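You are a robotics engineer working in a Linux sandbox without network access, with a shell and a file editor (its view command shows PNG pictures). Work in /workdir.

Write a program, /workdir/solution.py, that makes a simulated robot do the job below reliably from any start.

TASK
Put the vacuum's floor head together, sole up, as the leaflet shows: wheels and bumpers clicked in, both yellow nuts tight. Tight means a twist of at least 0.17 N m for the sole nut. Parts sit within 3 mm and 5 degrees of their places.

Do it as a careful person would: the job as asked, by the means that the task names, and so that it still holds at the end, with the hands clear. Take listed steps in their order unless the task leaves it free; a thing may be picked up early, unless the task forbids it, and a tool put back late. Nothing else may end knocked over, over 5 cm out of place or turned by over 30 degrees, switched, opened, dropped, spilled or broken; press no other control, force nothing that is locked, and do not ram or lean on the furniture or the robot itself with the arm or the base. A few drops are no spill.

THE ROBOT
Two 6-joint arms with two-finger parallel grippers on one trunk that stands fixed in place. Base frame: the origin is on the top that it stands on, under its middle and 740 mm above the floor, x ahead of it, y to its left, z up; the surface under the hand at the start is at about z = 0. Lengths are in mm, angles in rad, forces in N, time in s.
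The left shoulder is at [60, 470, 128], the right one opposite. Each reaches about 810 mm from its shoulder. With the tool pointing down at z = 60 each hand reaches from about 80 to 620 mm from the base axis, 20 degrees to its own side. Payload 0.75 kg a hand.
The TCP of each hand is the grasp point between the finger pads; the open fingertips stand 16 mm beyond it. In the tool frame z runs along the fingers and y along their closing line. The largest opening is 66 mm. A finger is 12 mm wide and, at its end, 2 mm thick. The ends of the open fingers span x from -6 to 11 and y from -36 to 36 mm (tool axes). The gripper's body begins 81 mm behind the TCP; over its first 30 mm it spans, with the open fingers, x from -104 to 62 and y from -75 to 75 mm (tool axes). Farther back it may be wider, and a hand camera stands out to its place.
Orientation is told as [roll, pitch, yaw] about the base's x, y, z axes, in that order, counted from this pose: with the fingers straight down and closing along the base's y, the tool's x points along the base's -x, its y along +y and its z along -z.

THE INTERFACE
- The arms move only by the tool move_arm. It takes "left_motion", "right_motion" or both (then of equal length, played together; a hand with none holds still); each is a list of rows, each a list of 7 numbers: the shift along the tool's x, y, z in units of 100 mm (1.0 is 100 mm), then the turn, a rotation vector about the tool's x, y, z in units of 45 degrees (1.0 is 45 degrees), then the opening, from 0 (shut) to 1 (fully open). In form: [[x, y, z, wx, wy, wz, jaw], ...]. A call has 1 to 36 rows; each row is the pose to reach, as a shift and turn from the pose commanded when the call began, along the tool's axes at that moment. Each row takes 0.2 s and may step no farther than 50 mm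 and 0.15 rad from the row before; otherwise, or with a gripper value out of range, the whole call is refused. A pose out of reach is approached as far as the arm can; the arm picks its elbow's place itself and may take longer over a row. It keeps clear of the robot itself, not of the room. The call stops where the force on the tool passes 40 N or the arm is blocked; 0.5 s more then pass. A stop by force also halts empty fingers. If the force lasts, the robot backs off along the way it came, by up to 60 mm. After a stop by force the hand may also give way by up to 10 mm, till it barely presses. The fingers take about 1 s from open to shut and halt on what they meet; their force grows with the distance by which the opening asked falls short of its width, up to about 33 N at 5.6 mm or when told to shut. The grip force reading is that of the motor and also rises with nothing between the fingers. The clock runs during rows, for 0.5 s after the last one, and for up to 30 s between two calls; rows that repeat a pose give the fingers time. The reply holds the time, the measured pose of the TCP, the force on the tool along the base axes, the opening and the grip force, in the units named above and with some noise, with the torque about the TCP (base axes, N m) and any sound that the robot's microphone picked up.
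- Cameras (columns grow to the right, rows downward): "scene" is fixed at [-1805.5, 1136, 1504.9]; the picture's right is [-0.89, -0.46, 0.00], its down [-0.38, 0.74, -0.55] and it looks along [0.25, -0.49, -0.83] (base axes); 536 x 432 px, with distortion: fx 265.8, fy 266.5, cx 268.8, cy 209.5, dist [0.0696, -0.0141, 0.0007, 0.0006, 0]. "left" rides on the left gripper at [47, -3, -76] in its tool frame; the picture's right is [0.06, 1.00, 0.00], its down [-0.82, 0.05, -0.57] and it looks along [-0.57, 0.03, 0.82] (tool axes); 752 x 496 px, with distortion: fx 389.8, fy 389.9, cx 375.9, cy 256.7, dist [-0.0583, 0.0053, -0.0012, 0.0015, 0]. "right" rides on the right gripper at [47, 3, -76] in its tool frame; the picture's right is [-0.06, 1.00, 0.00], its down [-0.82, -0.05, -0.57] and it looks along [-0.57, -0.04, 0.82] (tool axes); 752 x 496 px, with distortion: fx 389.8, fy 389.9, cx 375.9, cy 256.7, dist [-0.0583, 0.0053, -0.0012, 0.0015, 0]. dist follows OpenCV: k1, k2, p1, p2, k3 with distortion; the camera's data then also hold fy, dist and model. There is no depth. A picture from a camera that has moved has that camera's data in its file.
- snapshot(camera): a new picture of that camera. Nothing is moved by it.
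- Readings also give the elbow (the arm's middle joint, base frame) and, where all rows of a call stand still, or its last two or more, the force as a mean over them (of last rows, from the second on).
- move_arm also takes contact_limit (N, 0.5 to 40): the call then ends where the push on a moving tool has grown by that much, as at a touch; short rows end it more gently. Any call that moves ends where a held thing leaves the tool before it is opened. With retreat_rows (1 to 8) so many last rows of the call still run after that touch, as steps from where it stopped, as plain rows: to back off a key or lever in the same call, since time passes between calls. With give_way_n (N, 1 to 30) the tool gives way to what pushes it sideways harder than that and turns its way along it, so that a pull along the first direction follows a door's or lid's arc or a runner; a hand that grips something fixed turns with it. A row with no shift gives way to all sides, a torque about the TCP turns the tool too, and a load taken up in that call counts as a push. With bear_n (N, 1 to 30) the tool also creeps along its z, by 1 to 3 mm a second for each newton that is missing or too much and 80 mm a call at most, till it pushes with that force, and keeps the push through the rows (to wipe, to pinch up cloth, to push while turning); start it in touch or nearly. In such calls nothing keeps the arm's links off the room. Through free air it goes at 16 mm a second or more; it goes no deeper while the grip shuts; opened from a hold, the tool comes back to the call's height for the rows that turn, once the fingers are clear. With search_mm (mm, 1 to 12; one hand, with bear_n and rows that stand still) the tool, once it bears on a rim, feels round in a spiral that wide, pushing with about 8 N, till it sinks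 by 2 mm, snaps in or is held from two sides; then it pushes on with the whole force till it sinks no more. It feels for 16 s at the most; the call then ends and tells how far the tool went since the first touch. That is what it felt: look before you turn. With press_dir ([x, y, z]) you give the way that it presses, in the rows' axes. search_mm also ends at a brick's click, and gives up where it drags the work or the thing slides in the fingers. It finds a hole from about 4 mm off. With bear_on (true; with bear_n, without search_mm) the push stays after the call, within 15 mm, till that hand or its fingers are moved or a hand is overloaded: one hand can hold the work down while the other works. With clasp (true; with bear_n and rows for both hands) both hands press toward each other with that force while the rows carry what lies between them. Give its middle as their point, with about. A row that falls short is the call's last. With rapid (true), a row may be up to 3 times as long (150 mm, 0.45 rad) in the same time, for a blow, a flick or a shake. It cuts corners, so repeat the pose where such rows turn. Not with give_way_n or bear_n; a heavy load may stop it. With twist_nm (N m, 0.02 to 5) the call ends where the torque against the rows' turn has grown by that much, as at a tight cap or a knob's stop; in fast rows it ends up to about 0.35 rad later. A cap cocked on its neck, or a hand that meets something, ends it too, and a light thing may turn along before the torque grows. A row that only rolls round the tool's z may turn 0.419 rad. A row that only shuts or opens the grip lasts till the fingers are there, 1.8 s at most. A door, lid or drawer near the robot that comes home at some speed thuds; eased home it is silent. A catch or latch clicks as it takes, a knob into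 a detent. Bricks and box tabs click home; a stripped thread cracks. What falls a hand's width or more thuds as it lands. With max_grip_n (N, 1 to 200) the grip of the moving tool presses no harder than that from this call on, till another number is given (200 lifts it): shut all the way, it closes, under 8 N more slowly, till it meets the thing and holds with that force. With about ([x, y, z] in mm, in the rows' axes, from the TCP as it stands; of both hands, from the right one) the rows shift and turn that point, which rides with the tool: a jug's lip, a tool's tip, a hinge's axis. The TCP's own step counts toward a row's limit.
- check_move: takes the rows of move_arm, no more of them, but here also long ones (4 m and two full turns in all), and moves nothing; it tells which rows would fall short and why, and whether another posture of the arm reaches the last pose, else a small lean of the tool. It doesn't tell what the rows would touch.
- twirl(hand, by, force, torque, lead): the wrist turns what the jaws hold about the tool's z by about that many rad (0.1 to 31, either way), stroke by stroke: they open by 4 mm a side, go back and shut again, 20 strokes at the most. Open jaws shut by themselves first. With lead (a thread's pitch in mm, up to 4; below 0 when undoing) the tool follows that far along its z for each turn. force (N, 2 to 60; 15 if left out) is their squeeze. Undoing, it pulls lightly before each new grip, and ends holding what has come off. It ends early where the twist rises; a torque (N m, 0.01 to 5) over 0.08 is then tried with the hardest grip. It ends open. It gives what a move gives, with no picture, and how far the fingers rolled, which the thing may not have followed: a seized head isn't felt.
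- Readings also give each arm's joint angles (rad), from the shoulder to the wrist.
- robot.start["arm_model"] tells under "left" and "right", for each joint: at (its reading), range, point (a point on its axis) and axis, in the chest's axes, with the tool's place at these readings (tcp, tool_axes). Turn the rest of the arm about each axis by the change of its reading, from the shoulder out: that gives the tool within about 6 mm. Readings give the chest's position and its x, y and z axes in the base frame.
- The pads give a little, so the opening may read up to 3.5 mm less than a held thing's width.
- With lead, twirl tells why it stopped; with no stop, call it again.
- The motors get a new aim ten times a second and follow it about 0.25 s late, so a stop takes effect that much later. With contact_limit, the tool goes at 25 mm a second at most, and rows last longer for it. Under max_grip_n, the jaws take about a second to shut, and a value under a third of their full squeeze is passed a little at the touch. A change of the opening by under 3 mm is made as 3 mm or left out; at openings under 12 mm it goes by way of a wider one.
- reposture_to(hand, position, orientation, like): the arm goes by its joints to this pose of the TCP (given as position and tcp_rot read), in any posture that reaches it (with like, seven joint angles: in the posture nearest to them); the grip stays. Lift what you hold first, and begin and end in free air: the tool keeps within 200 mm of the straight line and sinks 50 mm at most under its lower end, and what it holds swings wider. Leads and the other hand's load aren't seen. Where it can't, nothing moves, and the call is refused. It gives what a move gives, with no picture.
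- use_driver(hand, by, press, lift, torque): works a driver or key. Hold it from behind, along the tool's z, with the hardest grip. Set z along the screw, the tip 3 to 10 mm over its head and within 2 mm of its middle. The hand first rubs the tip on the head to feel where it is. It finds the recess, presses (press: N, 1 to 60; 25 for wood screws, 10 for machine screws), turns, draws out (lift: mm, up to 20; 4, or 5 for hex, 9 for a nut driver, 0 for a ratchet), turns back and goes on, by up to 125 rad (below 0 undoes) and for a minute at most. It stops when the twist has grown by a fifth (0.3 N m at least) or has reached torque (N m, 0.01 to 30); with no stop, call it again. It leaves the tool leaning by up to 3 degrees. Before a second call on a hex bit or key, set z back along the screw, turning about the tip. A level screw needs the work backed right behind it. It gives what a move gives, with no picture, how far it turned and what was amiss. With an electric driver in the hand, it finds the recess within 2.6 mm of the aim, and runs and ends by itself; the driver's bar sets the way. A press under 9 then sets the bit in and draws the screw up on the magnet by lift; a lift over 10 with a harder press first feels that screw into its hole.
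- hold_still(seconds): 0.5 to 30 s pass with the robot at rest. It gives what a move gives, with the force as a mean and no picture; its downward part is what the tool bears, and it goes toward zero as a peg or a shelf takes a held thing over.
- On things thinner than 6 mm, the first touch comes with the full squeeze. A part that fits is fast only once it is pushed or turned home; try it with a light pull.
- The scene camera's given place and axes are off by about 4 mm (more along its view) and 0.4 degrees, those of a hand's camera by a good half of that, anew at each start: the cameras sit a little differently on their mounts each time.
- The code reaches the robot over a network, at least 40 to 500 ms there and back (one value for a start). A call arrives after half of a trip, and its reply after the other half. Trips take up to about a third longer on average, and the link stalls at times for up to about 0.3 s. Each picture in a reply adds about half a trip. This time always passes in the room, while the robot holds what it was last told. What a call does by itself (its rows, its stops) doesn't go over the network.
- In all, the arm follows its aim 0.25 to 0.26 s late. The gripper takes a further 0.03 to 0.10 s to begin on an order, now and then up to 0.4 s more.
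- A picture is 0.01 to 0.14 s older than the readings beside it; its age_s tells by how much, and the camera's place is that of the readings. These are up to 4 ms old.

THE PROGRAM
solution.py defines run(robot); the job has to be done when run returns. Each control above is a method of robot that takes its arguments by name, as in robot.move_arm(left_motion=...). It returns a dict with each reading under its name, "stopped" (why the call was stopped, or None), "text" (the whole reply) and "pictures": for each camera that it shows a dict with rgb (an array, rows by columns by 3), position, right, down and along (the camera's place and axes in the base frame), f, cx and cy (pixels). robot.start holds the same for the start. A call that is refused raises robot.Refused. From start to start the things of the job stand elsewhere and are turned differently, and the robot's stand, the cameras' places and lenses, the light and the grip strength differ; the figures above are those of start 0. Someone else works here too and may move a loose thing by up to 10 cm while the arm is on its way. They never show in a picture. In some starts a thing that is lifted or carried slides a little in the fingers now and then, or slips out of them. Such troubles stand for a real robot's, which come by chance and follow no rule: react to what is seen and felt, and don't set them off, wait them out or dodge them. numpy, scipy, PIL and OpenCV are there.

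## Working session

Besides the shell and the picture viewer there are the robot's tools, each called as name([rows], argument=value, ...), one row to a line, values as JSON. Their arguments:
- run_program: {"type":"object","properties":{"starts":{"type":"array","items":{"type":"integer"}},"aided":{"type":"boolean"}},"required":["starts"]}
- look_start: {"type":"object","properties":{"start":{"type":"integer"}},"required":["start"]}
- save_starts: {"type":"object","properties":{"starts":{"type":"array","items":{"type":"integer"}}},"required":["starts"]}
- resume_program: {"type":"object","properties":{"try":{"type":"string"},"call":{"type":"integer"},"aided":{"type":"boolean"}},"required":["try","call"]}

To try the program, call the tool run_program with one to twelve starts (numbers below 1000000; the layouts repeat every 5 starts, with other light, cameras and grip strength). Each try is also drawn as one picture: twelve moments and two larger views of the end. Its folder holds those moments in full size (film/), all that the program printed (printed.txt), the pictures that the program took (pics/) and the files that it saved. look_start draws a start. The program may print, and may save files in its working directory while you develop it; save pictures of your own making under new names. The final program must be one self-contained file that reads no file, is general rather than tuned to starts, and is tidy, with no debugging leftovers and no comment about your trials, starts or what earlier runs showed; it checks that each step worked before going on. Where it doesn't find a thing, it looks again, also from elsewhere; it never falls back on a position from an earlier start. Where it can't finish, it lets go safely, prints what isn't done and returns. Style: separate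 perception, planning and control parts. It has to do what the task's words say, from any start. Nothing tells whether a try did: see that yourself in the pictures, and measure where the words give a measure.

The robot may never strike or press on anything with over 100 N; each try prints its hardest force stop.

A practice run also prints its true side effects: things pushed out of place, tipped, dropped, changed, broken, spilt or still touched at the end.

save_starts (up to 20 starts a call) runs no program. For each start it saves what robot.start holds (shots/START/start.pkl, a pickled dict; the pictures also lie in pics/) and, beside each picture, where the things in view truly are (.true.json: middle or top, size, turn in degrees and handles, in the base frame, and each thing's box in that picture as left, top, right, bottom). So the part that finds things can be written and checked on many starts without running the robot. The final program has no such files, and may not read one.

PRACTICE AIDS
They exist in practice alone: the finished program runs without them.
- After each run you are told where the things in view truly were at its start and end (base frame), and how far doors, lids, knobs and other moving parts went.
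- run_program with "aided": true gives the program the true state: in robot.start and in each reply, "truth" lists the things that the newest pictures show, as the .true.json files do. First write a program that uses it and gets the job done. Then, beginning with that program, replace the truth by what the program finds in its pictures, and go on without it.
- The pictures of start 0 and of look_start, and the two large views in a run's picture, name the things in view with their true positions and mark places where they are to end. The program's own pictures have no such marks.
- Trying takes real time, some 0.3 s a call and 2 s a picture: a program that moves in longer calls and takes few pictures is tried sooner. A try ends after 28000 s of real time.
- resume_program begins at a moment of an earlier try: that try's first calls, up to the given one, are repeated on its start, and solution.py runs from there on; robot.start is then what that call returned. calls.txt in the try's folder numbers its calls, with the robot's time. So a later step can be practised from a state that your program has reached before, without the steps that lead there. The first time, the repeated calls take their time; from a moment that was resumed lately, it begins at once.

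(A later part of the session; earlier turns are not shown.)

```bash
cd /workdir && cat src/a_geometry.py src/b_parts.py
```

```text
from dataclasses import dataclass
from functools import cached_property
from itertools import product

import cv2
import numpy as np
from numpy.lib.stride_tricks import sliding_window_view
from scipy.spatial import ConvexHull
from scipy.spatial.distance import cdist
from scipy.spatial.transform import Rotation


# ======================================================================================
# Geometry: poses are 4 x 4 matrices, lengths are in mm
# ======================================================================================

DEG = np.pi / 180
EX, EY, EZ = np.eye(3)
FINGERS_DOWN = np.diag([-1.0, 1.0, -1.0])
PURPLE, TEAL, YELLOW, RED, PALE, DARK, PLAIN = range(7)


def unit(v):
    v = np.asarray(v, float)
    return v / np.maximum(np.linalg.norm(v, axis=-1, keepdims=True), 1e-12)


def wrap(angle, period=2 * np.pi):
    return (angle + period / 2) % period - period / 2


def turn(vector):
    return cv2.Rodrigues(np.array(vector, float))[0]


def turn_vector(matrix):
    return Rotation.from_matrix(matrix[:3, :3]).as_rotvec()


def pose(position=(0, 0, 0), axes=None):
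    result = np.eye(4)
    result[:3, 3] = position
    if axes is not None:
        result[:3, :3] = axes
    return result


def flat_pose(x, y, z, yaw=0.0):
    return pose((x, y, z), turn(EZ * yaw))


def inverse(a):
    return pose(-a[:3, :3].T @ a[:3, 3], a[:3, :3].T)


def apply(a, points):
    return np.asarray(points, float) @ a[:3, :3].T + a[:3, 3]


def heading(a):
    return np.arctan2(a[1, 0], a[0, 0])


def nudged(a, step):
    """The pose a, shifted by step[:3] and turned by step[3:] in its own axes."""
    return a @ pose(step[:3], turn(step[3:]))


def offset(a, b):
    """The step that nudges a to b."""
    between = inverse(a) @ b
    return np.r_[between[:3, 3], turn_vector(between)]


def adjoint(a):
    """Turns a small step in the axes of the pose a into the same motion in the outer axes."""
    x, y, z = a[:3, 3]
    result = np.zeros((6, 6))
    result[:3, :3] = result[3:, 3:] = a[:3, :3]
    result[:3, 3:] = np.array([(0, -z, y), (z, 0, -x), (-y, x, 0)]) @ a[:3, :3]
    return result


def angle_between(u, v):
    return np.arccos(np.clip(unit(u) @ unit(v), -1, 1))


class Solid:
    """A convex body, given by its corners."""

    def __init__(self, corners, colour=PLAIN, outlined=True):
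        self.corners = np.asarray(corners, float)
        self.colour, self.outlined = colour, outlined
        hull = ConvexHull(self.corners)
        self.planes = np.unique(hull.equations.round(5), axis=0)
        self.middle = (self.corners.min(0) + self.corners.max(0)) / 2
        self.radius = np.linalg.norm(self.corners - self.middle, axis=1).max()
        self.edges = []
        for face, neighbours in enumerate(hull.neighbors):
            for k, other in enumerate(neighbours):
                normals = hull.equations[[face, other], :3]
                if other > face and normals[0] @ normals[1] < 0.9999:
                    self.edges.append((np.delete(hull.simplices[face], k), normals))

    def contains(self, points):
        return (points @ self.planes[:, :3].T + self.planes[:, 3]).max(-1) < 0


def box(xs, ys, zs, colour=PLAIN, outlined=True):
    return Solid([(x, y, z) for x in xs for y in ys for z in zs], colour, outlined)


def slab(xs, outline, colour):
    """A convex outline in y and z, drawn out along x."""
    return Solid([(x, y, z) for x in xs for y, z in outline], colour)


def ring(centre, radius, axis=2, sides=24):
    angles = np.arange(sides) * 2 * np.pi / sides
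    u, v = np.eye(3)[(axis + 1) % 3], np.eye(3)[(axis + 2) % 3]
    return np.asarray(centre, float) + radius * (np.outer(np.cos(angles), u) + np.outer(np.sin(angles), v))


def turned(centre, profile, colour, axis=2, sides=24):
    """A round body; the profile lists (place along the axis, radius)."""
    rings = [ring(np.asarray(centre) + np.eye(3)[axis] * at, r, axis, sides) for at, r in profile]
    return Solid(np.vstack(rings), colour)


class Shape:
    """A rigid thing made of convex bodies, with points along the edges that a camera can see.

    Marks are further lines on it, each as (points, the way that it faces, colour)."""

    def __init__(self, solids, marks=()):
        self.solids = solids
        rows = np.array([row for solid in solids if solid.outlined for ends, normals in solid.edges
                         for row in self._samples(*solid.corners[ends], normals, solid.colour)]).reshape(-1, 14)
        rows = list(rows[self._exposed(rows)])
        for line, normal, colour in marks:
            for a, b in zip(line[:-1], line[1:]):
                rows += self._samples(np.array(a, float), np.array(b, float), [unit(normal)] * 2, colour)
        rows = np.array(rows).reshape(-1, 14)
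        self.points, self.tangents, self.lengths = rows[:, :3], rows[:, 3:6], rows[:, 12]
        self.normals, self.colours = rows[:, 6:12].reshape(-1, 2, 3), rows[:, 13].astype(int)
        bend = (self.normals[:, 0] * self.normals[:, 1]).sum(1)
        self.rounded = (bend > np.cos(24 * DEG)) & (bend < 0.9999)
        self.corners = np.vstack([solid.corners for solid in solids] or [self.points])
        self.middle = (self.corners.min(0) + self.corners.max(0)) / 2
        self.radius = np.linalg.norm(self.corners - self.middle, axis=1).max()

    @staticmethod
    def _samples(a, b, normals, colour):
        length = np.linalg.norm(b - a)
        count = max(1, round(length / np.clip(length / 16, 2.0, 3.0)))
        return [np.r_[a + (b - a) * (k + 0.5) / count, (b - a) / length, normals[0], normals[1], length / count, colour]
                for k in range(count)]

    def _exposed(self, rows):
        """Which edge points are neither buried nor on a seam between flush faces."""
        points, tangents, first, second = rows[:, :3], rows[:, 3:6], rows[:, 6:9], rows[:, 9:12]
        aside = np.cross(tangents, first)
        filled = sum(self.contains(points + 0.15 * (np.cos(angle) * first + np.sin(angle) * aside)).astype(int)
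                     for angle in (np.arange(16) + 0.5) * np.pi / 8)
        blunt = ((first * second).sum(1) > np.cos(40 * DEG)) & ~self.contains(points + 0.1 * (first + second))
        return blunt | ((filled != 8) & (filled < 15))

    @cached_property
    def probes(self):
        """For each colour, points spread through the bodies of that colour."""
        random = np.random.default_rng(0)
        result = {}
        for colour in {solid.colour for solid in self.solids}:
            bodies = [solid for solid in self.solids if solid.colour == colour]
            corners = np.vstack([solid.corners for solid in bodies])
            points = random.uniform(corners.min(0), corners.max(0), (4000, 3))
            result[colour] = points[np.any([solid.contains(points) for solid in bodies], axis=0)][:100]
        return result

    @cached_property
    def _batches(self):
        """The bodies' middles, radii and planes, stacked by their number of faces."""
        groups = [[solid for solid in self.solids if len(solid.planes) == count]
                  for count in {len(solid.planes) for solid in self.solids}]
        return [[np.array([getattr(solid, name) for solid in group]) for name in ("middle", "radius", "planes")]
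                for group in groups]

    def contains(self, points):
        inside = np.zeros(len(points), bool)
        for middles, radii, planes in self._batches:
            which, body = np.nonzero(cdist(points, middles) < radii)
            heights = np.einsum("nkj,nj->nk", planes[body, :, :3], points[which]) + planes[body, :, 3]
            inside[which[(heights < 0).all(1)]] = True
        return inside

    def hides(self, eye, points):
        rays, distances = unit(points - eye), np.linalg.norm(points - eye, axis=1)
        hidden = np.zeros(len(points), bool)
        for middles, radii, planes in self._batches:
            which, body = np.nonzero((rays @ (middles - eye).T) ** 2 > ((middles - eye) ** 2).sum(1) - radii ** 2)
            rate = np.einsum("nkj,nj->nk", planes[body, :, :3], rays[which]) + 1e-12
            reach = -(planes[..., :3] @ eye + planes[..., 3])[body] / rate
            enter, leave = np.where(rate < 0, reach, 0).max(1), np.where(rate > 0, reach, np.inf).min(1)
            hidden[which[(leave - enter > 0.05) & (enter < distances[which] - 0.6)]] = True
        return hidden

    def seen_from(self, eye):
        """Indices of the edge points that show from this place."""
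        facing = np.einsum("nkj,nj->nk", self.normals, eye - self.points) > 0
        chosen = np.flatnonzero(np.where(self.rounded, facing[:, 0] != facing[:, 1], facing.any(1)))
        return chosen[~self.hides(eye, self.points[chosen])]


# ======================================================================================
# The parts and the gripper: shapes, seats and holds
# The shell's axes: origin under the trough's middle, x along the trough, y toward the neck
# ======================================================================================

SIDES = (-1, 1)
FINGERTIP = 16.5
WIDEST = 66.0


def fork(xs, middle, half_width, heights, slot, chamfer, colour):
    """Two prongs with a slot between them; heights are those of the foot, the slot's floor and the top."""
    foot, floor, top = heights
    prong = [(slot, foot), (half_width, foot), (half_width, top), (slot + chamfer[0], top), (slot, top - chamfer[1])]
    return [box(xs, (middle - slot, middle + slot), (foot, floor), colour),
            *(slab(xs, [(middle + side * y, z) for y, z in prong], colour) for side in SIDES)]


def hole(centre, radius, colour):
    rim = ring(centre, radius, sides=16)
    return np.vstack([rim, rim[:1]]), EZ, colour


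def shell_shape():
    length = (-129.3, 129.3)
    solids = [box(length, (-29.9, 86.2), (0, 3.8), PURPLE), turned((0, 0, 16.6), [(29.9, 17.2), (114.8, 17.2)], DARK, 1)]
    for s in SIDES:
        solids += [box(length, (s * 26.15, s * 29.9), (3.8, 33.1), PURPLE),
                   box((s * 113.6, s * 129.3), (-26.15, 26.15), (3.8, 33.1), PURPLE),
                   box((s * 97.2, s * 100.3), (-26.15, 26.15), (3.8, 10.5), PURPLE),
                   box((s * 80.4, s * 129.8), (-43.6, -29.9), (0, 6.9), PURPLE),
                   turned((s * 52, 65, 0), [(3.8, 10), (19.3, 10)], PURPLE),
                   turned((s * 52, 65, 0), [(19.3, 3), (34.2, 3), (35.7, 2)], PLAIN, sides=16)]
        solids += [box((s * 100.3, s * 113.6), (t * 12.6, t * 26.15), (3.8, 10.5), PURPLE) for t in SIDES]
        solids += [turned((s * x, -38, 0), [(6.9, 3), (24.2, 3), (25.7, 2)], PURPLE, sides=16) for x in (90, 120)]
        for inner, outer in ((93.5, 99.4), (118.5, 124.3)):
            solids += fork((s * inner, s * outer), 65, 12.9, (3.8, 21.1, 30.6), 3.5, (1.9, 3), PURPLE)
    return Shape(solids)


def block_shape():
    return Shape(fork((-6, 6), 0, 12, (0, 14, 29), 4.5, (2.3, 4.5), PALE))


def roll_shape():
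    tuft = box((-1.4, 1.4), (-1.4, 1.4), (11.3, 16.7)).corners
    tufts = [Solid((tuft + 4.02 * k * EX) @ turn(EX * (90 * row - 9 + 3.66 * abs(k)) * DEG).T, (RED, PLAIN)[row % 2])
             for row in range(4) for k in range(-22, 23)]
    return Shape([turned((0, 0, 0), [(-94.2, 11.5), (94.2, 11.5)], DARK, 0),
                  turned((0, 0, 0), [(-111.8, 4), (111.8, 4)], PLAIN, 0, 16), *tufts])


def wheel_shape():
    return Shape([turned((0, 0, 0), [(-7, 15), (-5, 18), (5, 18), (7, 15)], DARK, 0, 32),
                  turned((0, 0, 0), [(-8.7, 10.2), (8.7, 10.2)], YELLOW, 0),
                  turned((0, 0, 0), [(-16, 3), (16, 3)], PLAIN, 0, 16)])


def bumper_shape():
    return Shape([box((-24, 24), (-7, 7), (0, 24), TEAL)], [hole((s * 15, 0, 24), 3.5, TEAL) for s in SIDES])


def plate_shape():
    solids = [box((-130, 130), (-30, -19.5), (0, 4.9), DARK), box((-130, 130), (19.3, 35.2), (0, 4.9), DARK),
              box((-35, 35), (22, 33), (4.9, 7.7), RED)]
    for s in SIDES:
        solids += [box((s * 96.3, s * 130), (-19.5, 19.3), (0, 4.9), DARK),
                   box((s * 39, s * 65), (31, 35), (-9.5, 0), DARK),
                   box((s * 39, s * 65), (31, 77), (-14, -9.5), DARK)]
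    return Shape(solids, [hole((s * 52, 65, -9.5), 3.6, DARK) for s in SIDES])


def nut_shape():
    return Shape([turned((0, 0, 0), [(0, 12.5), (14, 11.9)], YELLOW)])


def finger_solids(gap):
    """Both fingers in the tool's axes, a little larger than they are."""
    blade = [(-2.2, -0.7, 17.2), (9.7, -0.7, 17.2), (9.7, 2, 17.2), (-2.2, 2, 17.2),
             (-18, 3.2, -26), (-18, 22, -26), (17.5, 3.2, -26), (17.5, 23.5, -26)]
    middle = [(-18, 3.2, -26), (-18, 22, -26), (17.5, 3.2, -26), (17.5, 23.5, -26),
              (-22, 5, -62), (-22, 42, -62), (22, 6, -39), (24, 42, -62), (10, 6, -62)]
    root = [(x, y, z) for y in (10, 75) for x, z in [(8, -44), (19, -38), (23, -43), (27, -52), (25, -62), (-15, -62)]]
    return [Solid([(x, s * (gap / 2 + y), z) for x, y, z in corners], outlined=False)
            for s in SIDES for corners in (blade, middle, root)]


def open_fingers_shape():
    """The lines by which the open fingertips stand out in their own camera's picture."""
    line = [(16.3, 22.2, -25.7), (8.8, 0.2, 17.0), (-1.4, 0.0, 16.4), (-16.5, 4.1, -25.7)]
    return Shape([], [([(x, s * (WIDEST / 2 + y), z) for x, y, z in line], -EZ, PLAIN) for s in SIDES])


@dataclass(frozen=True)
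class Hold:
    """Where the pads take a part: they meet `centre` with their spot `pad` and close along one of `lines`."""
    centre: tuple
    lines: tuple
    width: float
    pad: tuple
    leans: tuple
    play: tuple


@dataclass(frozen=True, eq=False)
class Kind:
    """A sort of part.

    colours: the least share of each colour's bodies that has to show in that colour
    crispness: the share of its outline that usually shows as edges
    twins: in how many turns about the upright it looks the same
    round_about: its axis of revolution, if it has one
    rest: the height of its origin as it is laid out
    seats: where its origin belongs in the shell
    clear: the height over the seat at which it is clear of the shell
    rim: the height over the seat at which it enters its pocket, slot or peg
    clicks: whether it has to be pushed home"""
    name: str
    shape: Shape
    colours: dict
    crispness: float
    twins: int
    rest: float
    round_about: int = None
    seats: tuple = ()
    clear: float = 0
    rim: float = 0
    clicks: bool = False
    hold: Hold = None


LEANS = (0, -8, 8, -16, 16, -24, 24, -32, 32)
ALL_ROUND = tuple(turn(EZ * angle * DEG) @ EX for angle in range(0, 180, 30))

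SHELL = Kind("shell", shell_shape(), {PURPLE: 0.3}, crispness=0.5, twins=1, rest=0)
BLOCK = Kind("bearing block", block_shape(), {PALE: 0.2}, crispness=0.45, twins=2, rest=4,
             seats=((-107, 0, 3.9), (107, 0, 3.9)), clear=30, rim=6.8,
             hold=Hold((0, 0, 23), (EY,), 24, (5.7, 0, 10.5), LEANS, (0.5, 2, 0.5)))
ROLL = Kind("brush roll", roll_shape(), {DARK: 0.3, RED: 0.2}, crispness=0.36, twins=2, rest=26, round_about=0,
            seats=((0, 0, 22),), clear=16, rim=15,
            hold=Hold((0, 0, 0), (EY,), 23, (2.5, 0, 12.5), (0, -8, 8), (0.1, 1, 0.7)))
WHEEL = Kind("wheel", wheel_shape(), {DARK: 0.3, YELLOW: 0.01}, crispness=0.32, twins=2, rest=26, round_about=0,
             seats=((109, 65, 24), (-109, 65, 24)), clear=25, rim=15.5, clicks=True,
             hold=Hold((0, 0, 0), (EY,), 36, (2.5, 0, 9.5), LEANS, (0.1, 2, 1)))
BUMPER = Kind("bumper", bumper_shape(), {TEAL: 0.5}, crispness=0.52, twins=2, rest=4,
              seats=((-105, -38, 7), (105, -38, 7)), clear=26, rim=18.7, clicks=True,
              hold=Hold((0, 0, 16), (EX,), 48, (2.5, 0, 10.5), LEANS, (0.5, 2, 0.7)))
PLATE = Kind("sole plate", plate_shape(), {DARK: 0.3, RED: 0.4}, crispness=0.5, twins=1, rest=22,
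             seats=((0, 0, 33.3),), clear=17, rim=16.5,
             hold=Hold((18, 27.25, 2.5), (EY,), 16, (2.5, 0, 12.5), (0, -8, 8), (1.5, 1.5, 0.7)))
NUT = Kind("nut", nut_shape(), {YELLOW: 0.6}, crispness=0.32, twins=12, rest=4, round_about=2,
           seats=((52, 65, 23.8), (-52, 65, 23.8)), clear=17, rim=12,
           hold=Hold((0, 0, 9), ALL_ROUND, 24.5, (0, 0, 11.5), (0,), (0.5, 2, 0.1)))
LEAFLET_ORDER = (BLOCK, ROLL, WHEEL, BUMPER, PLATE, NUT)
FINGERS = Kind("fingers", open_fingers_shape(), {}, crispness=0.7, twins=1, rest=0)
```

```bash
cd /workdir && cat src/c_picture.py
```

```text
# ======================================================================================
# Perception: pictures, and the fitting of known shapes to their edges
# ======================================================================================

HUES = {PURPLE: (280, 40, 0.12), TEAL: (177, 30, 0.25), YELLOW: (47, 16, 0.35), RED: (2, 15, 0.35)}


def ramp(values, low, high):
    return np.clip((values - low) / (high - low), 0, 1)


class Picture:
    """One picture of a hand camera. Poses here are told in the camera's axes."""

    def __init__(self, data):
        self.rgb = np.ascontiguousarray(data["rgb"], np.float32)
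        self.focal = np.array([data["f"], data.get("fy", data["f"])], float)
        self.centre = np.array([data["cx"], data["cy"]], float)
        self.distortion = np.array(data.get("dist", np.zeros(5)), float)
        self.size = np.array(self.rgb.shape[1::-1])
        smooth = cv2.GaussianBlur(self.rgb, (0, 0), 0.8)
        self.slopes = [cv2.Sobel(smooth, cv2.CV_32F, 1 - k, k) / 8 for k in (0, 1)]
        grain = np.median(np.linalg.norm(self.slopes[0][::3, ::3], axis=2))
        self.faint = np.float32(0.4 + 1.5 * grain) + 0.025 * cv2.GaussianBlur(self.rgb.mean(2), (0, 0), 3)

    def project(self, points):
        x, y = (points[..., :2] / np.maximum(points[..., 2:], 1.0)).clip(-1.6, 1.6).T
        k1, k2, p1, p2, k3 = self.distortion
        r2 = x * x + y * y
        gain = 1 + r2 * (k1 + r2 * (k2 + r2 * k3))
        bent = [x * gain + 2 * p1 * x * y + p2 * (r2 + 2 * x * x), y * gain + p1 * (r2 + 2 * y * y) + 2 * p2 * x * y]
        return np.array(bent).T * self.focal + self.centre

    def rays(self, pixels):
        flat = (np.asarray(pixels, float).reshape(-1, 1, 2) - self.centre) / self.focal
        flat = cv2.undistortPoints(flat, np.eye(3), self.distortion)[:, 0]
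        return unit(np.c_[flat, np.ones(len(flat))])

    def shows(self, points, screens):
        """Which points lie within the frame and behind none of the screens, each a shape with its pose."""
        pixels = self.project(points)
        shown = (points[:, 2] > 20) & ((pixels > 3) & (pixels < self.size - 4)).all(1)
        for shape, place in screens:
            if shown.any():
                back = inverse(place)
                shown[shown] = ~shape.hides(back[:3, 3], apply(back, points[shown]))
        return shown

    @staticmethod
    def sample(image, pixels):
        pixels = pixels.astype(np.float32)
        return cv2.remap(image, pixels[..., 0], pixels[..., 1], cv2.INTER_LINEAR)

    @cached_property
    def colour_maps(self):
        """For each colour: how much each pixel looks like it, judged against the grey of the surroundings."""
        smooth = cv2.GaussianBlur(self.rgb, (0, 0), 1.1)
        some = smooth[::4, ::4].reshape(-1, 3)
        greys = some[np.argsort(np.ptp(some, axis=1) / (some.max(1) + 1))[:len(some) * 3 // 4]]
        white = np.median(greys[greys.mean(1) >= np.median(greys.mean(1))], axis=0) + 1
        hue, saturation, value = cv2.split(cv2.cvtColor(smooth / white + 0.02, cv2.COLOR_RGB2HSV))
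        maps = {colour: ramp(np.abs(wrap(hue - middle, 360)), width, width / 2) * ramp(saturation, least, least + 0.15)
                for colour, (middle, width, least) in HUES.items()}
        grey = ramp(saturation, 0.3, 0.2)
        ground = (grey * ramp(value, 0.55, 0.75) * ramp(value, 1.5, 1.3) + 1e-3)[::8, ::8]
        level = cv2.GaussianBlur(ground * value[::8, ::8], (0, 0), 7) / cv2.GaussianBlur(ground, (0, 0), 7)
        brightness = value / cv2.resize(level, self.rgb.shape[1::-1])
        warmth = saturation * np.cos((hue - 38) * np.float32(DEG))
        maps[PALE] = ramp(brightness + 4 * warmth, 1.15, 1.45) * grey
        maps[DARK] = ramp(brightness, 0.87, 0.72) * (1 - np.maximum(maps[PURPLE], maps[TEAL]))
        return maps

    @cached_property
    def gates(self):
        """For each colour: where an edge of a body of that colour may lie."""
        return np.array([0.1 + 0.9 * cv2.dilate(self.colour_maps[colour], np.ones((7, 7))) if colour in HUES
                         else np.ones_like(self.faint) for colour in range(PLAIN + 1)], np.float32)

    @cached_property
    def edge_maps(self):
        """For eight directions: how clearly an edge of that direction passes near each pixel."""
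        gx, gy = self.slopes
        xx, xy, yy = (gx * gx).sum(2), (gx * gy).sum(2), (gy * gy).sum(2)
        direction = 0.5 * np.arctan2(2 * xy, xx - yy)
        clarity = (xx + yy) / (xx + yy + 4 * self.faint ** 2)
        maps = [clarity * cv2.pow(np.cos(direction - np.float32(k * np.pi / 8)), 12) for k in range(8)]
        maps = [cv2.GaussianBlur(cv2.dilate(m, np.ones((3, 3))), (0, 0), 1.2) for m in maps]
        return np.array([m - 0.7 * cv2.blur(m, (21, 21)) for m in maps])

    def cells(self, pixels):
        whole = pixels.round().astype(int).clip(0, self.size - 1)
        return whole[..., 1], whole[..., 0]

    def edges_near(self, pixels, normals, colours, reach, keep=4):
        """Distances along the normals to the clearest edges, and their clarity from 0 to 1."""
        steps = np.arange(-reach - 1, reach + 2)
        tangents = normals[:, ::-1] * (1, -1)
        line = pixels[:, None] + steps[None, :, None] * normals[:, None]
        gx, gy = (sum(self.sample(slope, line + side * tangents[:, None]) for side in (-1.5, 0, 1.5)) / 3
                  for slope in self.slopes)
        across = np.linalg.norm(gx * normals[:, :1, None] + gy * normals[:, 1:, None], axis=2)
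        along = np.linalg.norm(gx * tangents[:, :1, None] + gy * tangents[:, 1:, None], axis=2)[:, 1:-1]
        before, peak, after = across[:, :-2], across[:, 1:-1], across[:, 2:]
        rows, columns = self.cells(line[:, 1:-1])
        faint = self.faint[rows, columns]
        clarity = peak ** 2 / (peak ** 2 + faint ** 2) * (0.5 + 0.5 * peak / (peak + 4 * faint))
        clarity *= (peak > before) & (peak >= after) & (along < 0.6 * peak) & (peak > 0.5 * faint)
        clarity *= self.gates[colours[:, None], rows, columns]
        where = steps[1:-1] + (0.5 * (after - before) / np.maximum(2 * peak - before - after, 1e-6)).clip(-0.5, 0.5)
        best = np.argsort(-clarity, axis=1)[:, :keep]
        return np.take_along_axis(where, best, 1), np.take_along_axis(clarity, best, 1)


class Outline:
    """The edge points that a shape at some pose would show in a picture."""

    def __init__(self, picture, shape, place, screens):
        self.picture = picture
        chosen = shape.seen_from(inverse(place)[:3, 3])
        chosen = chosen[picture.shows(apply(place, shape.points[chosen]), screens)]
        self.points, self.tangents = shape.points[chosen], shape.tangents[chosen]
        self.lengths, self.colours = shape.lengths[chosen], shape.colours[chosen]
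        self.pixels, self.normals, self.weights = self.drawn(place)

    def drawn(self, place):
        pixels = self.picture.project(apply(place, self.points))
        run = (self.picture.project(apply(place, self.points + 0.1 * self.tangents)) - pixels) * 10
        weights = np.minimum(np.linalg.norm(run, axis=1) * self.lengths / 5, 1.5)
        return pixels, unit(run)[:, ::-1] * (1, -1), weights

    def shifts(self, place):
        """How far each point has moved across its edge at another pose, in pixels."""
        return ((self.picture.project(apply(place, self.points)) - self.pixels) * self.normals).sum(1)

    def rates(self, place):
        return np.array([self.shifts(nudged(place, step)) / 1e-4 for step in 1e-4 * np.eye(6)]).T


class Fit:
    """A shape's pose fitted to a picture, under a guess with a covariance (its spread).

    match is the share of the outline that lies on edges, amount the outline's length; information and pull
    are the curvature and the slope of the picture's own evidence at the fitted pose."""

    def __init__(self, picture, shape, guess, spread, start, screens, widths=(3.0, 1.5, 0.8)):
        self.place, self.match, self.amount, self.extent, self.focus = start, 0.0, 0.0, 1.0, np.zeros(3)
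        self.information, self.pull = np.zeros((6, 6)), np.zeros(6)
        belief = np.linalg.inv(spread)
        for width in widths:
            outline = Outline(picture, shape, self.place, screens)
            if outline.weights.sum() < 6:
                self.match = 0.0
                break
            where, clarity = picture.edges_near(outline.pixels, outline.normals, outline.colours, int(3 * width) + 1)
            rates = outline.rates(self.place)
            for _ in range(6):
                gaps = where - outline.shifts(self.place)[:, None]
                likeness = clarity * np.exp(-0.5 * (gaps / width) ** 2)
                shares = clarity * likeness / (likeness.sum(1, keepdims=True) + 0.15)
                shares *= outline.weights[:, None] / (1.2 + 0.4 * width) ** 2
                self.information = rates.T @ (rates * shares.sum(1, keepdims=True))
                pull = rates.T @ (shares * gaps).sum(1)
                step = np.linalg.solve(self.information + belief, pull + belief @ offset(self.place, guess))
                self.place = nudged(self.place, step)
                self.pull = pull - self.information @ step
            self.amount = outline.weights.sum()
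            self.match = outline.weights @ (clarity * np.exp(-0.5 * (gaps / 1.2) ** 2)).max(1) / self.amount
            self.extent, self.focus = np.ptp(outline.pixels, axis=0).max() + 1, outline.points.mean(0)
        away = offset(guess, self.place)
        self.merit = self.match * self.amount / (self.amount + 10) - 0.003 * away @ belief @ away


def likely_poses(picture, shape, guess, spread, screens, count):
    """Scans the poses that the spread allows; gives the few whose outline meets most edges."""
    outline = Outline(picture, shape, guess, screens)
    if len(outline.points) < 8:
        return []
    random = np.random.default_rng(0)
    some = random.permutation(len(outline.points))[:260]
    middle = outline.points.mean(0)
    tries = [guess] + [nudged(guess, step) for step in random.multivariate_normal(np.zeros(6), spread, 60)]
    moves = picture.project(np.array([apply(place, outline.points[some]) for place in tries])) - outline.pixels[some]
    reach = int(np.clip(3.2 * moves.mean(1).std(0).max(), 6, 70))
    warp = (moves - moves.mean(1, keepdims=True)).std()
    edges, gates = (sliding_window_view(np.pad(maps, ((0, 0), (reach, reach), (reach, reach))),
                                        (2 * reach + 1,) * 2, axis=(1, 2))[..., ::2, ::2]
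                    for maps in (picture.edge_maps, picture.gates))
    found = []
    for place, move in zip(tries[:int(np.clip(4 * warp ** 2, 1, 61))], moves):
        pixels, normals, weights = (values[some] for values in outline.drawn(place))
        rows, columns = picture.cells(pixels - move.mean(0))
        directions = (np.arctan2(normals[:, 1], normals[:, 0]) * 8 / np.pi).round().astype(int) % 8
        votes = (edges[directions, rows, columns] + 0.2) * gates[outline.colours[some], rows, columns]
        scores = np.tensordot((weights / weights.sum()).astype(np.float32), votes, 1)
        peaks = np.argwhere(scores == cv2.dilate(scores, np.ones((5, 5))))
        for row, column in peaks[np.argsort(-scores[tuple(peaks.T)])[:3]]:
            centre = apply(place, middle)
            goal = picture.project(centre) - move.mean(0) + (2 * column - reach, 2 * row - reach)
            shift = picture.rays(goal)[0] * np.linalg.norm(centre) - centre
            found.append((scores[row, column], pose(shift) @ place))
    chosen = []
    for _, place in sorted(found, key=lambda item: -item[0])[:30]:
        pixels = picture.project(apply(place, outline.points[some]))
        if all(np.abs(pixels - other).mean() > 2.5 for _, other in chosen):
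            chosen.append((place, pixels))
    return [place for place, _ in chosen[:count]]


def fit_shape(picture, shape, guess, spread, screens, count=3):
    """The best fit within the spread: a wide scan, then a narrow one round its result."""
    best = Fit(picture, shape, guess, spread, guess, screens)
    for scale, tries in ((1, count), (0.15, 2)):
        starts = likely_poses(picture, shape, guess if scale == 1 else best.place, scale * spread, screens, tries)
        best = max([best] + [Fit(picture, shape, guess, spread, start, screens) for start in starts], key=lambda fit: fit.merit)
    again = Fit(picture, shape, guess, spread, best.place, screens, widths=(1.5, 1.0, 0.8))
    return again if again.merit > best.merit - 0.005 else best


def colours_agree(picture, kind, place, screens):
    """Whether what shows of a part at this pose has the part's colours."""
    for colour, least in kind.colours.items():
        points = apply(place, kind.shape.probes[colour])
        points = points[picture.shows(points, screens)]
        if len(points) > 10 and picture.colour_maps[colour][picture.cells(picture.project(points))].mean() < least:
            return False
    return True


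def poses_by_colour(picture, kind, camera, lie, spots, screens, count):
    """The few poses, among these spots and all turns about the upright, at which a part's colours fit best.

    lie is its pose at the spot (0, 0); camera, spots and the result are in the base frame."""
    back, shape, main = inverse(camera), kind.shape, next(iter(kind.colours))
    coarse = np.stack(np.meshgrid(*(np.arange(4, size + 4, 8) for size in picture.size)), axis=-1)
    free = picture.shows(150 * picture.rays(coarse), screens).reshape(coarse.shape[:2])
    free[[0, -1]] = free[:, [0, -1]] = False

    def share(colour, points, unseen):
        rows, columns = picture.cells(picture.project(apply(back, spots[:, None] + points)))
        likeness = picture.colour_maps[colour] if colour == main else picture.gates[colour] - 0.1
        return np.where(free[rows // 8, columns // 8], likeness[rows, columns], unseen).mean(1)

    middle = apply(lie, shape.middle)
    if shape.radius < 40:
        spots = spots[share(main, ring(middle, 4, sides=4), 0) > 0.3]
        around = share(main, ring(middle, shape.radius + 5, sides=12), 0.3)
    else:
        spots = spots[::3][share(main, ring(middle, 22, sides=8), 0.2)[::3] > 0.15]
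        around = 0
    if not len(spots):
        return []
    found = []
    for yaw in np.arange(0, 2 * np.pi / (kind.twins if lie[2, 2] > 0.99 and kind is not ROLL else 1), 8 / shape.radius):
        place = flat_pose(0, 0, 0, yaw) @ lie
        shares = [share(colour, apply(place, shape.probes[colour][:60]), least / 2) for colour, least in kind.colours.items()]
        scores = (shares[0] - around) * np.prod([0.5 + 0.5 * ramp(part, 0, 2 * least)
                                                 for part, least in zip(shares, kind.colours.values())], axis=0)
        found += [(scores[k], pose(spots[k]) @ place) for k in np.argsort(-scores)[:40] if scores[k] > 0.15]
    chosen = []
    for _, place in sorted(found, key=lambda item: -item[0]):
        steps = [offset(other, place) for other in chosen]
        close = [step for step in steps if np.linalg.norm(step[:3]) < shape.radius]
        if len(close) < 3 and all(np.linalg.norm(step[3:]) > 30 * DEG or np.linalg.norm(step[:3]) > 25 for step in close):
            chosen.append(place)
        if len(chosen) == count:
            break
    return chosen
```

```bash
cd /workdir && cat src/d_world.py
```

```text
# ======================================================================================
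# Perception: one Kalman filter over the arms' errors, the cameras' mounts and all parts
# ======================================================================================

class Kinematics:
    """An arm's joints: waist, shoulder, elbow, forearm roll, wrist pitch and tool roll, zero when stretched up."""

    LIMITS = np.array([(-172, 172), (-90, 80), (8, 164), (-172, 172), (8, 123), (-172, 172)]) * DEG

    def __init__(self, model, chest):
        shoulder, elbow, wrist = np.array(model["point"], float)[[1, 3, 5]]
        self.shoulder = shoulder + np.round(chest)
        self.lengths = np.linalg.norm([elbow - shoulder, wrist - elbow, model["tcp"] - wrist], axis=1)

    def chain(self, joints):
        """The tool's pose, and how a turn of each joint moves the base frame's origin and axes."""
        upper, fore, hand = self.lengths
        at, twists = pose(self.shoulder), []
        for angle, axis, length in zip(joints, (EZ, EY, EY, EZ, EY, EZ), (0, upper, fore, 0, hand, 0)):
            twists.append(adjoint(at)[:, 3:] @ axis)
            axes = turn(axis * angle)
            at = at @ pose(axes[:, 2] * length, axes)
        return at, np.array(twists).T

    def forward(self, joints):
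        return self.chain(joints)[0]

    def rates(self, joints, point=(0, 0, 0)):
        """How each joint shifts a point of the tool and turns the tool, in base axes."""
        tool, twists = self.chain(joints)
        return adjoint(pose(-apply(tool, point))) @ twists

    def solve(self, tool):
        upper, fore, hand = self.lengths
        x, y, height = tool[:3, 3] - hand * tool[:3, 2] - self.shoulder
        elbow = np.arccos(np.clip((x * x + y * y + height ** 2 - upper ** 2 - fore ** 2) / (2 * upper * fore), -1, 1))
        shoulder = np.arctan2(np.hypot(x, y), height) - np.arctan2(fore * np.sin(elbow), upper + fore * np.cos(elbow))
        waist = np.arctan2(y, x)
        wrist = (turn(EZ * waist) @ turn(EY * (shoulder + elbow))).T @ tool[:3, :3]
        return np.array([waist, shoulder, elbow, np.arctan2(wrist[1, 2], wrist[0, 2]),
                         np.arccos(np.clip(wrist[2, 2], -1, 1)), np.arctan2(wrist[2, 1], -wrist[2, 0])])

    def margin(self, joints):
        return np.minimum(joints - self.LIMITS[:, 0], self.LIMITS[:, 1] - joints).min()


def spread_of(shift, degrees):
    """The covariance of a pose that is unsure by so many mm along, and degrees about, its axes."""
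    return np.diag(np.r_[np.broadcast_to(shift, 3), np.broadcast_to(degrees, 3) * DEG] ** 2)


class Frame:
    """A pose that the filter estimates, relative to another frame or, with no parent, to the base."""

    def __init__(self, parent, local):
        self.parent, self.local, self.slot = parent, local, None

    @property
    def place(self):
        return self.local if self.parent is None else self.parent.place @ self.local

    def twists(self):
        return adjoint(self.place)

    def correct(self, step):
        self.local = nudged(self.local, step)


class Joints(Frame):
    """The tool's pose by the joints' readings; what is estimated is how far each reading is off."""

    def __init__(self, kinematics, read):
        super().__init__(None, kinematics.forward(read))
        self.kinematics, self.read, self.errors = kinematics, read, np.zeros(6)

    def twists(self):
        return self.kinematics.chain(self.read + self.errors)[1]

    def correct(self, step):
        self.errors = self.errors + step
        self.follow(self.read)

    def follow(self, read):
        self.read, self.local = read, self.kinematics.forward(read + self.errors)


class Thing(Frame):
    def __init__(self, kind, parent, local):
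        super().__init__(parent, local)
        self.kind, self.seat = kind, None


class Filter:
    def __init__(self):
        self.frames, self.covariance = [], np.zeros((0, 0))

    def add(self, frame, spread):
        frame.slot = slice(len(self.covariance), len(self.covariance) + 6)
        self.covariance = np.pad(self.covariance, (0, 6))
        self.frames.append(frame)
        self.loosen(frame, spread)
        return frame

    def loosen(self, frame, spread):
        self.covariance[frame.slot, frame.slot] += spread

    def fade(self, frame, kept, spread):
        """Lets a frame fall back toward no offset, with the given spread in the long run."""
        frame.local = nudged(np.eye(4), kept * offset(np.eye(4), frame.local))
        self.covariance[frame.slot] *= kept
        self.covariance[:, frame.slot] *= kept
        self.loosen(frame, (1 - kept ** 2) * spread)

    def _rates(self, viewer, frame):
        rates = np.zeros((6, len(self.covariance)))
        for link, sign in ((frame, 1), (viewer, -1)):
            while link is not None and link.slot is not None:
                rates[:, link.slot] += sign * link.twists()
                link = link.parent
        return adjoint(inverse(frame.place)) @ rates

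    def relative(self, viewer, frame):
        """A frame's pose in the axes of another one (None: the base), and its spread."""
        rates = self._rates(viewer, frame)
        return frame.place if viewer is None else inverse(viewer.place) @ frame.place, rates @ self.covariance @ rates.T

    def attach(self, frame, parent):
        change = np.eye(len(self.covariance))
        change[frame.slot] = self._rates(parent, frame)
        frame.local, frame.parent = self.relative(parent, frame)[0], parent
        self.covariance = change @ self.covariance @ change.T

    def fuse(self, viewer, frame, place, information, pull=0.0):
        """Takes in the evidence that the frame lies at this place in the viewer's axes."""
        taken = np.zeros(len(self.covariance))
        for _ in range(3):
            guess, spread = self.relative(viewer, frame)
            rates = self._rates(viewer, frame)
            gain = self.covariance @ rates.T @ np.linalg.inv(np.eye(6) + information @ spread)
            step = gain @ (pull + information @ (offset(guess, place) + rates @ taken)) - taken
            taken += step
            for each in self.frames:
                each.correct(step[each.slot])
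        self.covariance -= gain @ information @ rates @ self.covariance
        self.covariance = (self.covariance + self.covariance.T) / 2 + np.diag((0.03 * taken) ** 2)


class Hand:
    """What is known of one gripper: where it truly is, where its camera sits, how far it is open."""

    JOINT_ERRORS = np.diag((np.array([1.0, 1.2, 1.2, 4.0, 4.0, 4.0]) * DEG) ** 2)
    SLACK = spread_of((0.4, 0.4, 0.6), 0.2)

    def __init__(self, side, start, belief):
        self.side, self.belief = side, belief
        self.kinematics = Kinematics(start["arm_model"][side], start["chest position"])
        read, data = self.pose_in(start), start["pictures"][side]
        camera = pose(data["position"], turn(turn_vector(np.c_[data["right"], data["down"], data["along"]])))
        self.joints = belief.add(Joints(self.kinematics, self.kinematics.solve(read)), self.JOINT_ERRORS)
        self.tool = belief.add(Frame(self.joints, np.eye(4)), self.SLACK)
        self.camera = belief.add(Frame(self.tool, inverse(read) @ camera), spread_of(2.5, 0.4))
        self.fingers = belief.add(Thing(FINGERS, self.tool, np.eye(4)), spread_of(0.4, 0.3))
        model = start["arm_model"][side]
        at = self.kinematics.solve(pose(np.add(model["tcp"], np.round(start["chest position"])), np.transpose(model["tool_axes"])))
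        self.senses = np.sign((np.delete(model["axis"], 2, 0) * self.kinematics.chain(at)[1][3:].T).sum(1))
        self.zeros = at - self.senses * np.delete(model["at"], 2)
        self.follow(start)

    def pose_in(self, reply):
        return pose(reply[self.side + "_position"],
                    Rotation.from_euler("xyz", reply[self.side + "_tcp_rot"]).as_matrix() @ FINGERS_DOWN)

    def follow(self, reply):
        self.gap, self.posture = reply[self.side + "_finger_gap"], [float(q) for q in reply[self.side + "_joint angles"]]
        read = self.zeros + self.senses * np.delete(self.posture, 2)
        read += 0.3 * np.clip(wrap(self.kinematics.solve(self.pose_in(reply)) - read), -0.15 * DEG, 0.15 * DEG)
        self.belief.fade(self.tool, np.exp(-np.linalg.norm(read - self.joints.read) / 0.8), self.SLACK)
        self.joints.follow(read)

    def joints_for(self, tool):
        """The readings at which the tool truly has this pose."""
        read = self.kinematics.solve(tool @ inverse(self.tool.local)) - self.joints.errors
        return np.r_[read[:5], wrap(read[5])]


class World:
    """Everything that is known of the scene, and the pictures by which it is kept up."""

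    SEEN, FOUND = 0.45, 0.68
    BENCH = np.array([(x, y, 0.0) for x in np.arange(-60, 370, 4) for y in np.arange(-456, 457, 4)])

    def __init__(self, robot):
        self.robot, self.belief, self.things = robot, Filter(), []
        self.hands = {side: Hand(side, robot.start, self.belief) for side in ("left", "right")}
        for side, hand in self.hands.items():
            if hand.gap > WIDEST - 0.5:
                View(self, hand, robot.start["pictures"][side]).track(hand.fingers, drift=None)

    @property
    def shell(self):
        return next(iter(self.all_of(SHELL)), None)

    def all_of(self, kind):
        return [thing for thing in self.things if thing.kind is kind]

    def has_room(self, kind, place):
        """Whether a part could lie at this place without being inside a known one."""
        points = apply(place, kind.shape.probes[next(iter(kind.colours))])
        return all(thing.kind.shape.contains(apply(inverse(thing.place), points)).mean() < 0.06 for thing in self.things)

    def follow(self, reply):
        for hand in self.hands.values():
            hand.follow(reply)

    def view(self, hand):
        return View(self, hand, self.robot.snapshot(camera=hand.side)["pictures"][hand.side])

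    def disturb(self, thing, shift, degrees):
        self.belief.loosen(thing, unrest(thing, shift, degrees))

    def grasp(self, hand, thing):
        """From now on a part rides with the hand, squared and centred by the pads."""
        self.belief.attach(thing, hand.tool)
        self.disturb(thing, (0.7, 0.7, 0.4), 1.0)


def unrest(thing, shift, degrees):
    """A spread that is given along and about the base's axes, in a thing's own axes."""
    axes = adjoint(pose(axes=thing.place[:3, :3].T))
    if thing.kind is SHELL:
        axes[2:5] *= 0.03
    return axes @ spread_of(shift, degrees) @ axes.T


class View:
    """A picture, and the drawing of what it shows into the world."""

    def __init__(self, world, hand, data):
        self.world, self.belief, self.camera, self.picture = world, world.belief, hand.camera, Picture(data)
        self.grippers = [(Shape(finger_solids(each.gap)), each.fingers) for each in world.hands.values()]

    def screens(self, thing):
        """What may stand in the way of a thing."""
        back = inverse(self.camera.place)
        others = [(other.kind.shape, other) for other in self.world.things if other is not thing]
        middle = apply(back @ thing.place, thing.kind.shape.middle)
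        result = []
        for shape, frame in self.grippers + others:
            centre = apply(back @ frame.place, shape.middle)
            nearest = middle * np.clip(centre @ middle / (middle @ middle), 0, 1)
            if frame is not thing and np.linalg.norm(centre - nearest) < shape.radius + thing.kind.shape.radius + 20:
                result.append((shape, back @ frame.place))
        return result

    def fit(self, thing, extra, count=3):
        guess, spread = self.belief.relative(self.camera, thing)
        screens = self.screens(thing)
        fit = fit_shape(self.picture, thing.kind.shape, guess, spread + extra, screens, count)
        fit.merit *= (1 if colours_agree(self.picture, thing.kind, fit.place, screens) else 0.5) / thing.kind.crispness
        return fit

    def believe(self, thing, fit):
        """Fuses a fit, allowing for edges that show a little off their true place."""
        sight = fit.focus - inverse(fit.place)[:3, 3]
        floor = spread_of(0.1, 0.03)
        floor[:3, :3] += np.outer(sight, sight) * (0.8 / fit.extent) ** 2
        damping = np.linalg.inv(np.eye(6) + fit.information @ floor)
        self.belief.fuse(self.camera, thing, fit.place, damping @ fit.information, damping @ fit.pull)

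    def track(self, thing, drift=((4, 4, 1), (0.5, 0.5, 3))):
        """Measures a thing anew, at or near its place; tells whether it was seen."""
        fit = self.fit(thing, unrest(thing, 0.3, 0.2), count=2)
        if drift is not None:
            moved = self.fit(thing, unrest(thing, *drift))
            if moved.merit > max(1.1 * fit.merit + 0.02, World.FOUND):
                self.world.disturb(thing, *drift)
                fit = moved
        if fit.merit > World.SEEN:
            self.believe(thing, fit)
        return fit.merit > World.SEEN

    def discover(self, kind, wanted=1, lies=None):
        """Looks for parts of a kind that the world doesn't know of yet, and adds them."""
        back = inverse(self.camera.place)
        fingers = [(shape, back @ frame.place) for shape, frame in self.grippers]
        known = [thing.place[:2, 3] for thing in self.world.all_of(kind)]
        spots = World.BENCH
        for at in known:
            spots = spots[np.linalg.norm(spots[:, :2] - at, axis=1) > 16]
        doubt = (6, 6, 2), (1, 1, max(4, 300 / kind.shape.radius))
        sightings = []
        for lie in lies or [flat_pose(0, 0, kind.rest)]:
            for place in poses_by_colour(self.picture, kind, self.camera.place, lie, spots, fingers, 3 + 3 * wanted):
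                thing = Thing(kind, None, place)
                fit = self.fit(thing, unrest(thing, *doubt), count=2)
                sightings.append((fit, thing))
        found = []
        for fit, thing in sorted(sightings, key=lambda item: -item[0].merit):
            if len(found) < wanted and fit.merit > World.FOUND and self.world.has_room(kind, inverse(back) @ fit.place):
                self.world.things.append(self.belief.add(thing, unrest(thing, *doubt)))
                found.append(thing)
                self.believe(thing, fit)
        return found
```

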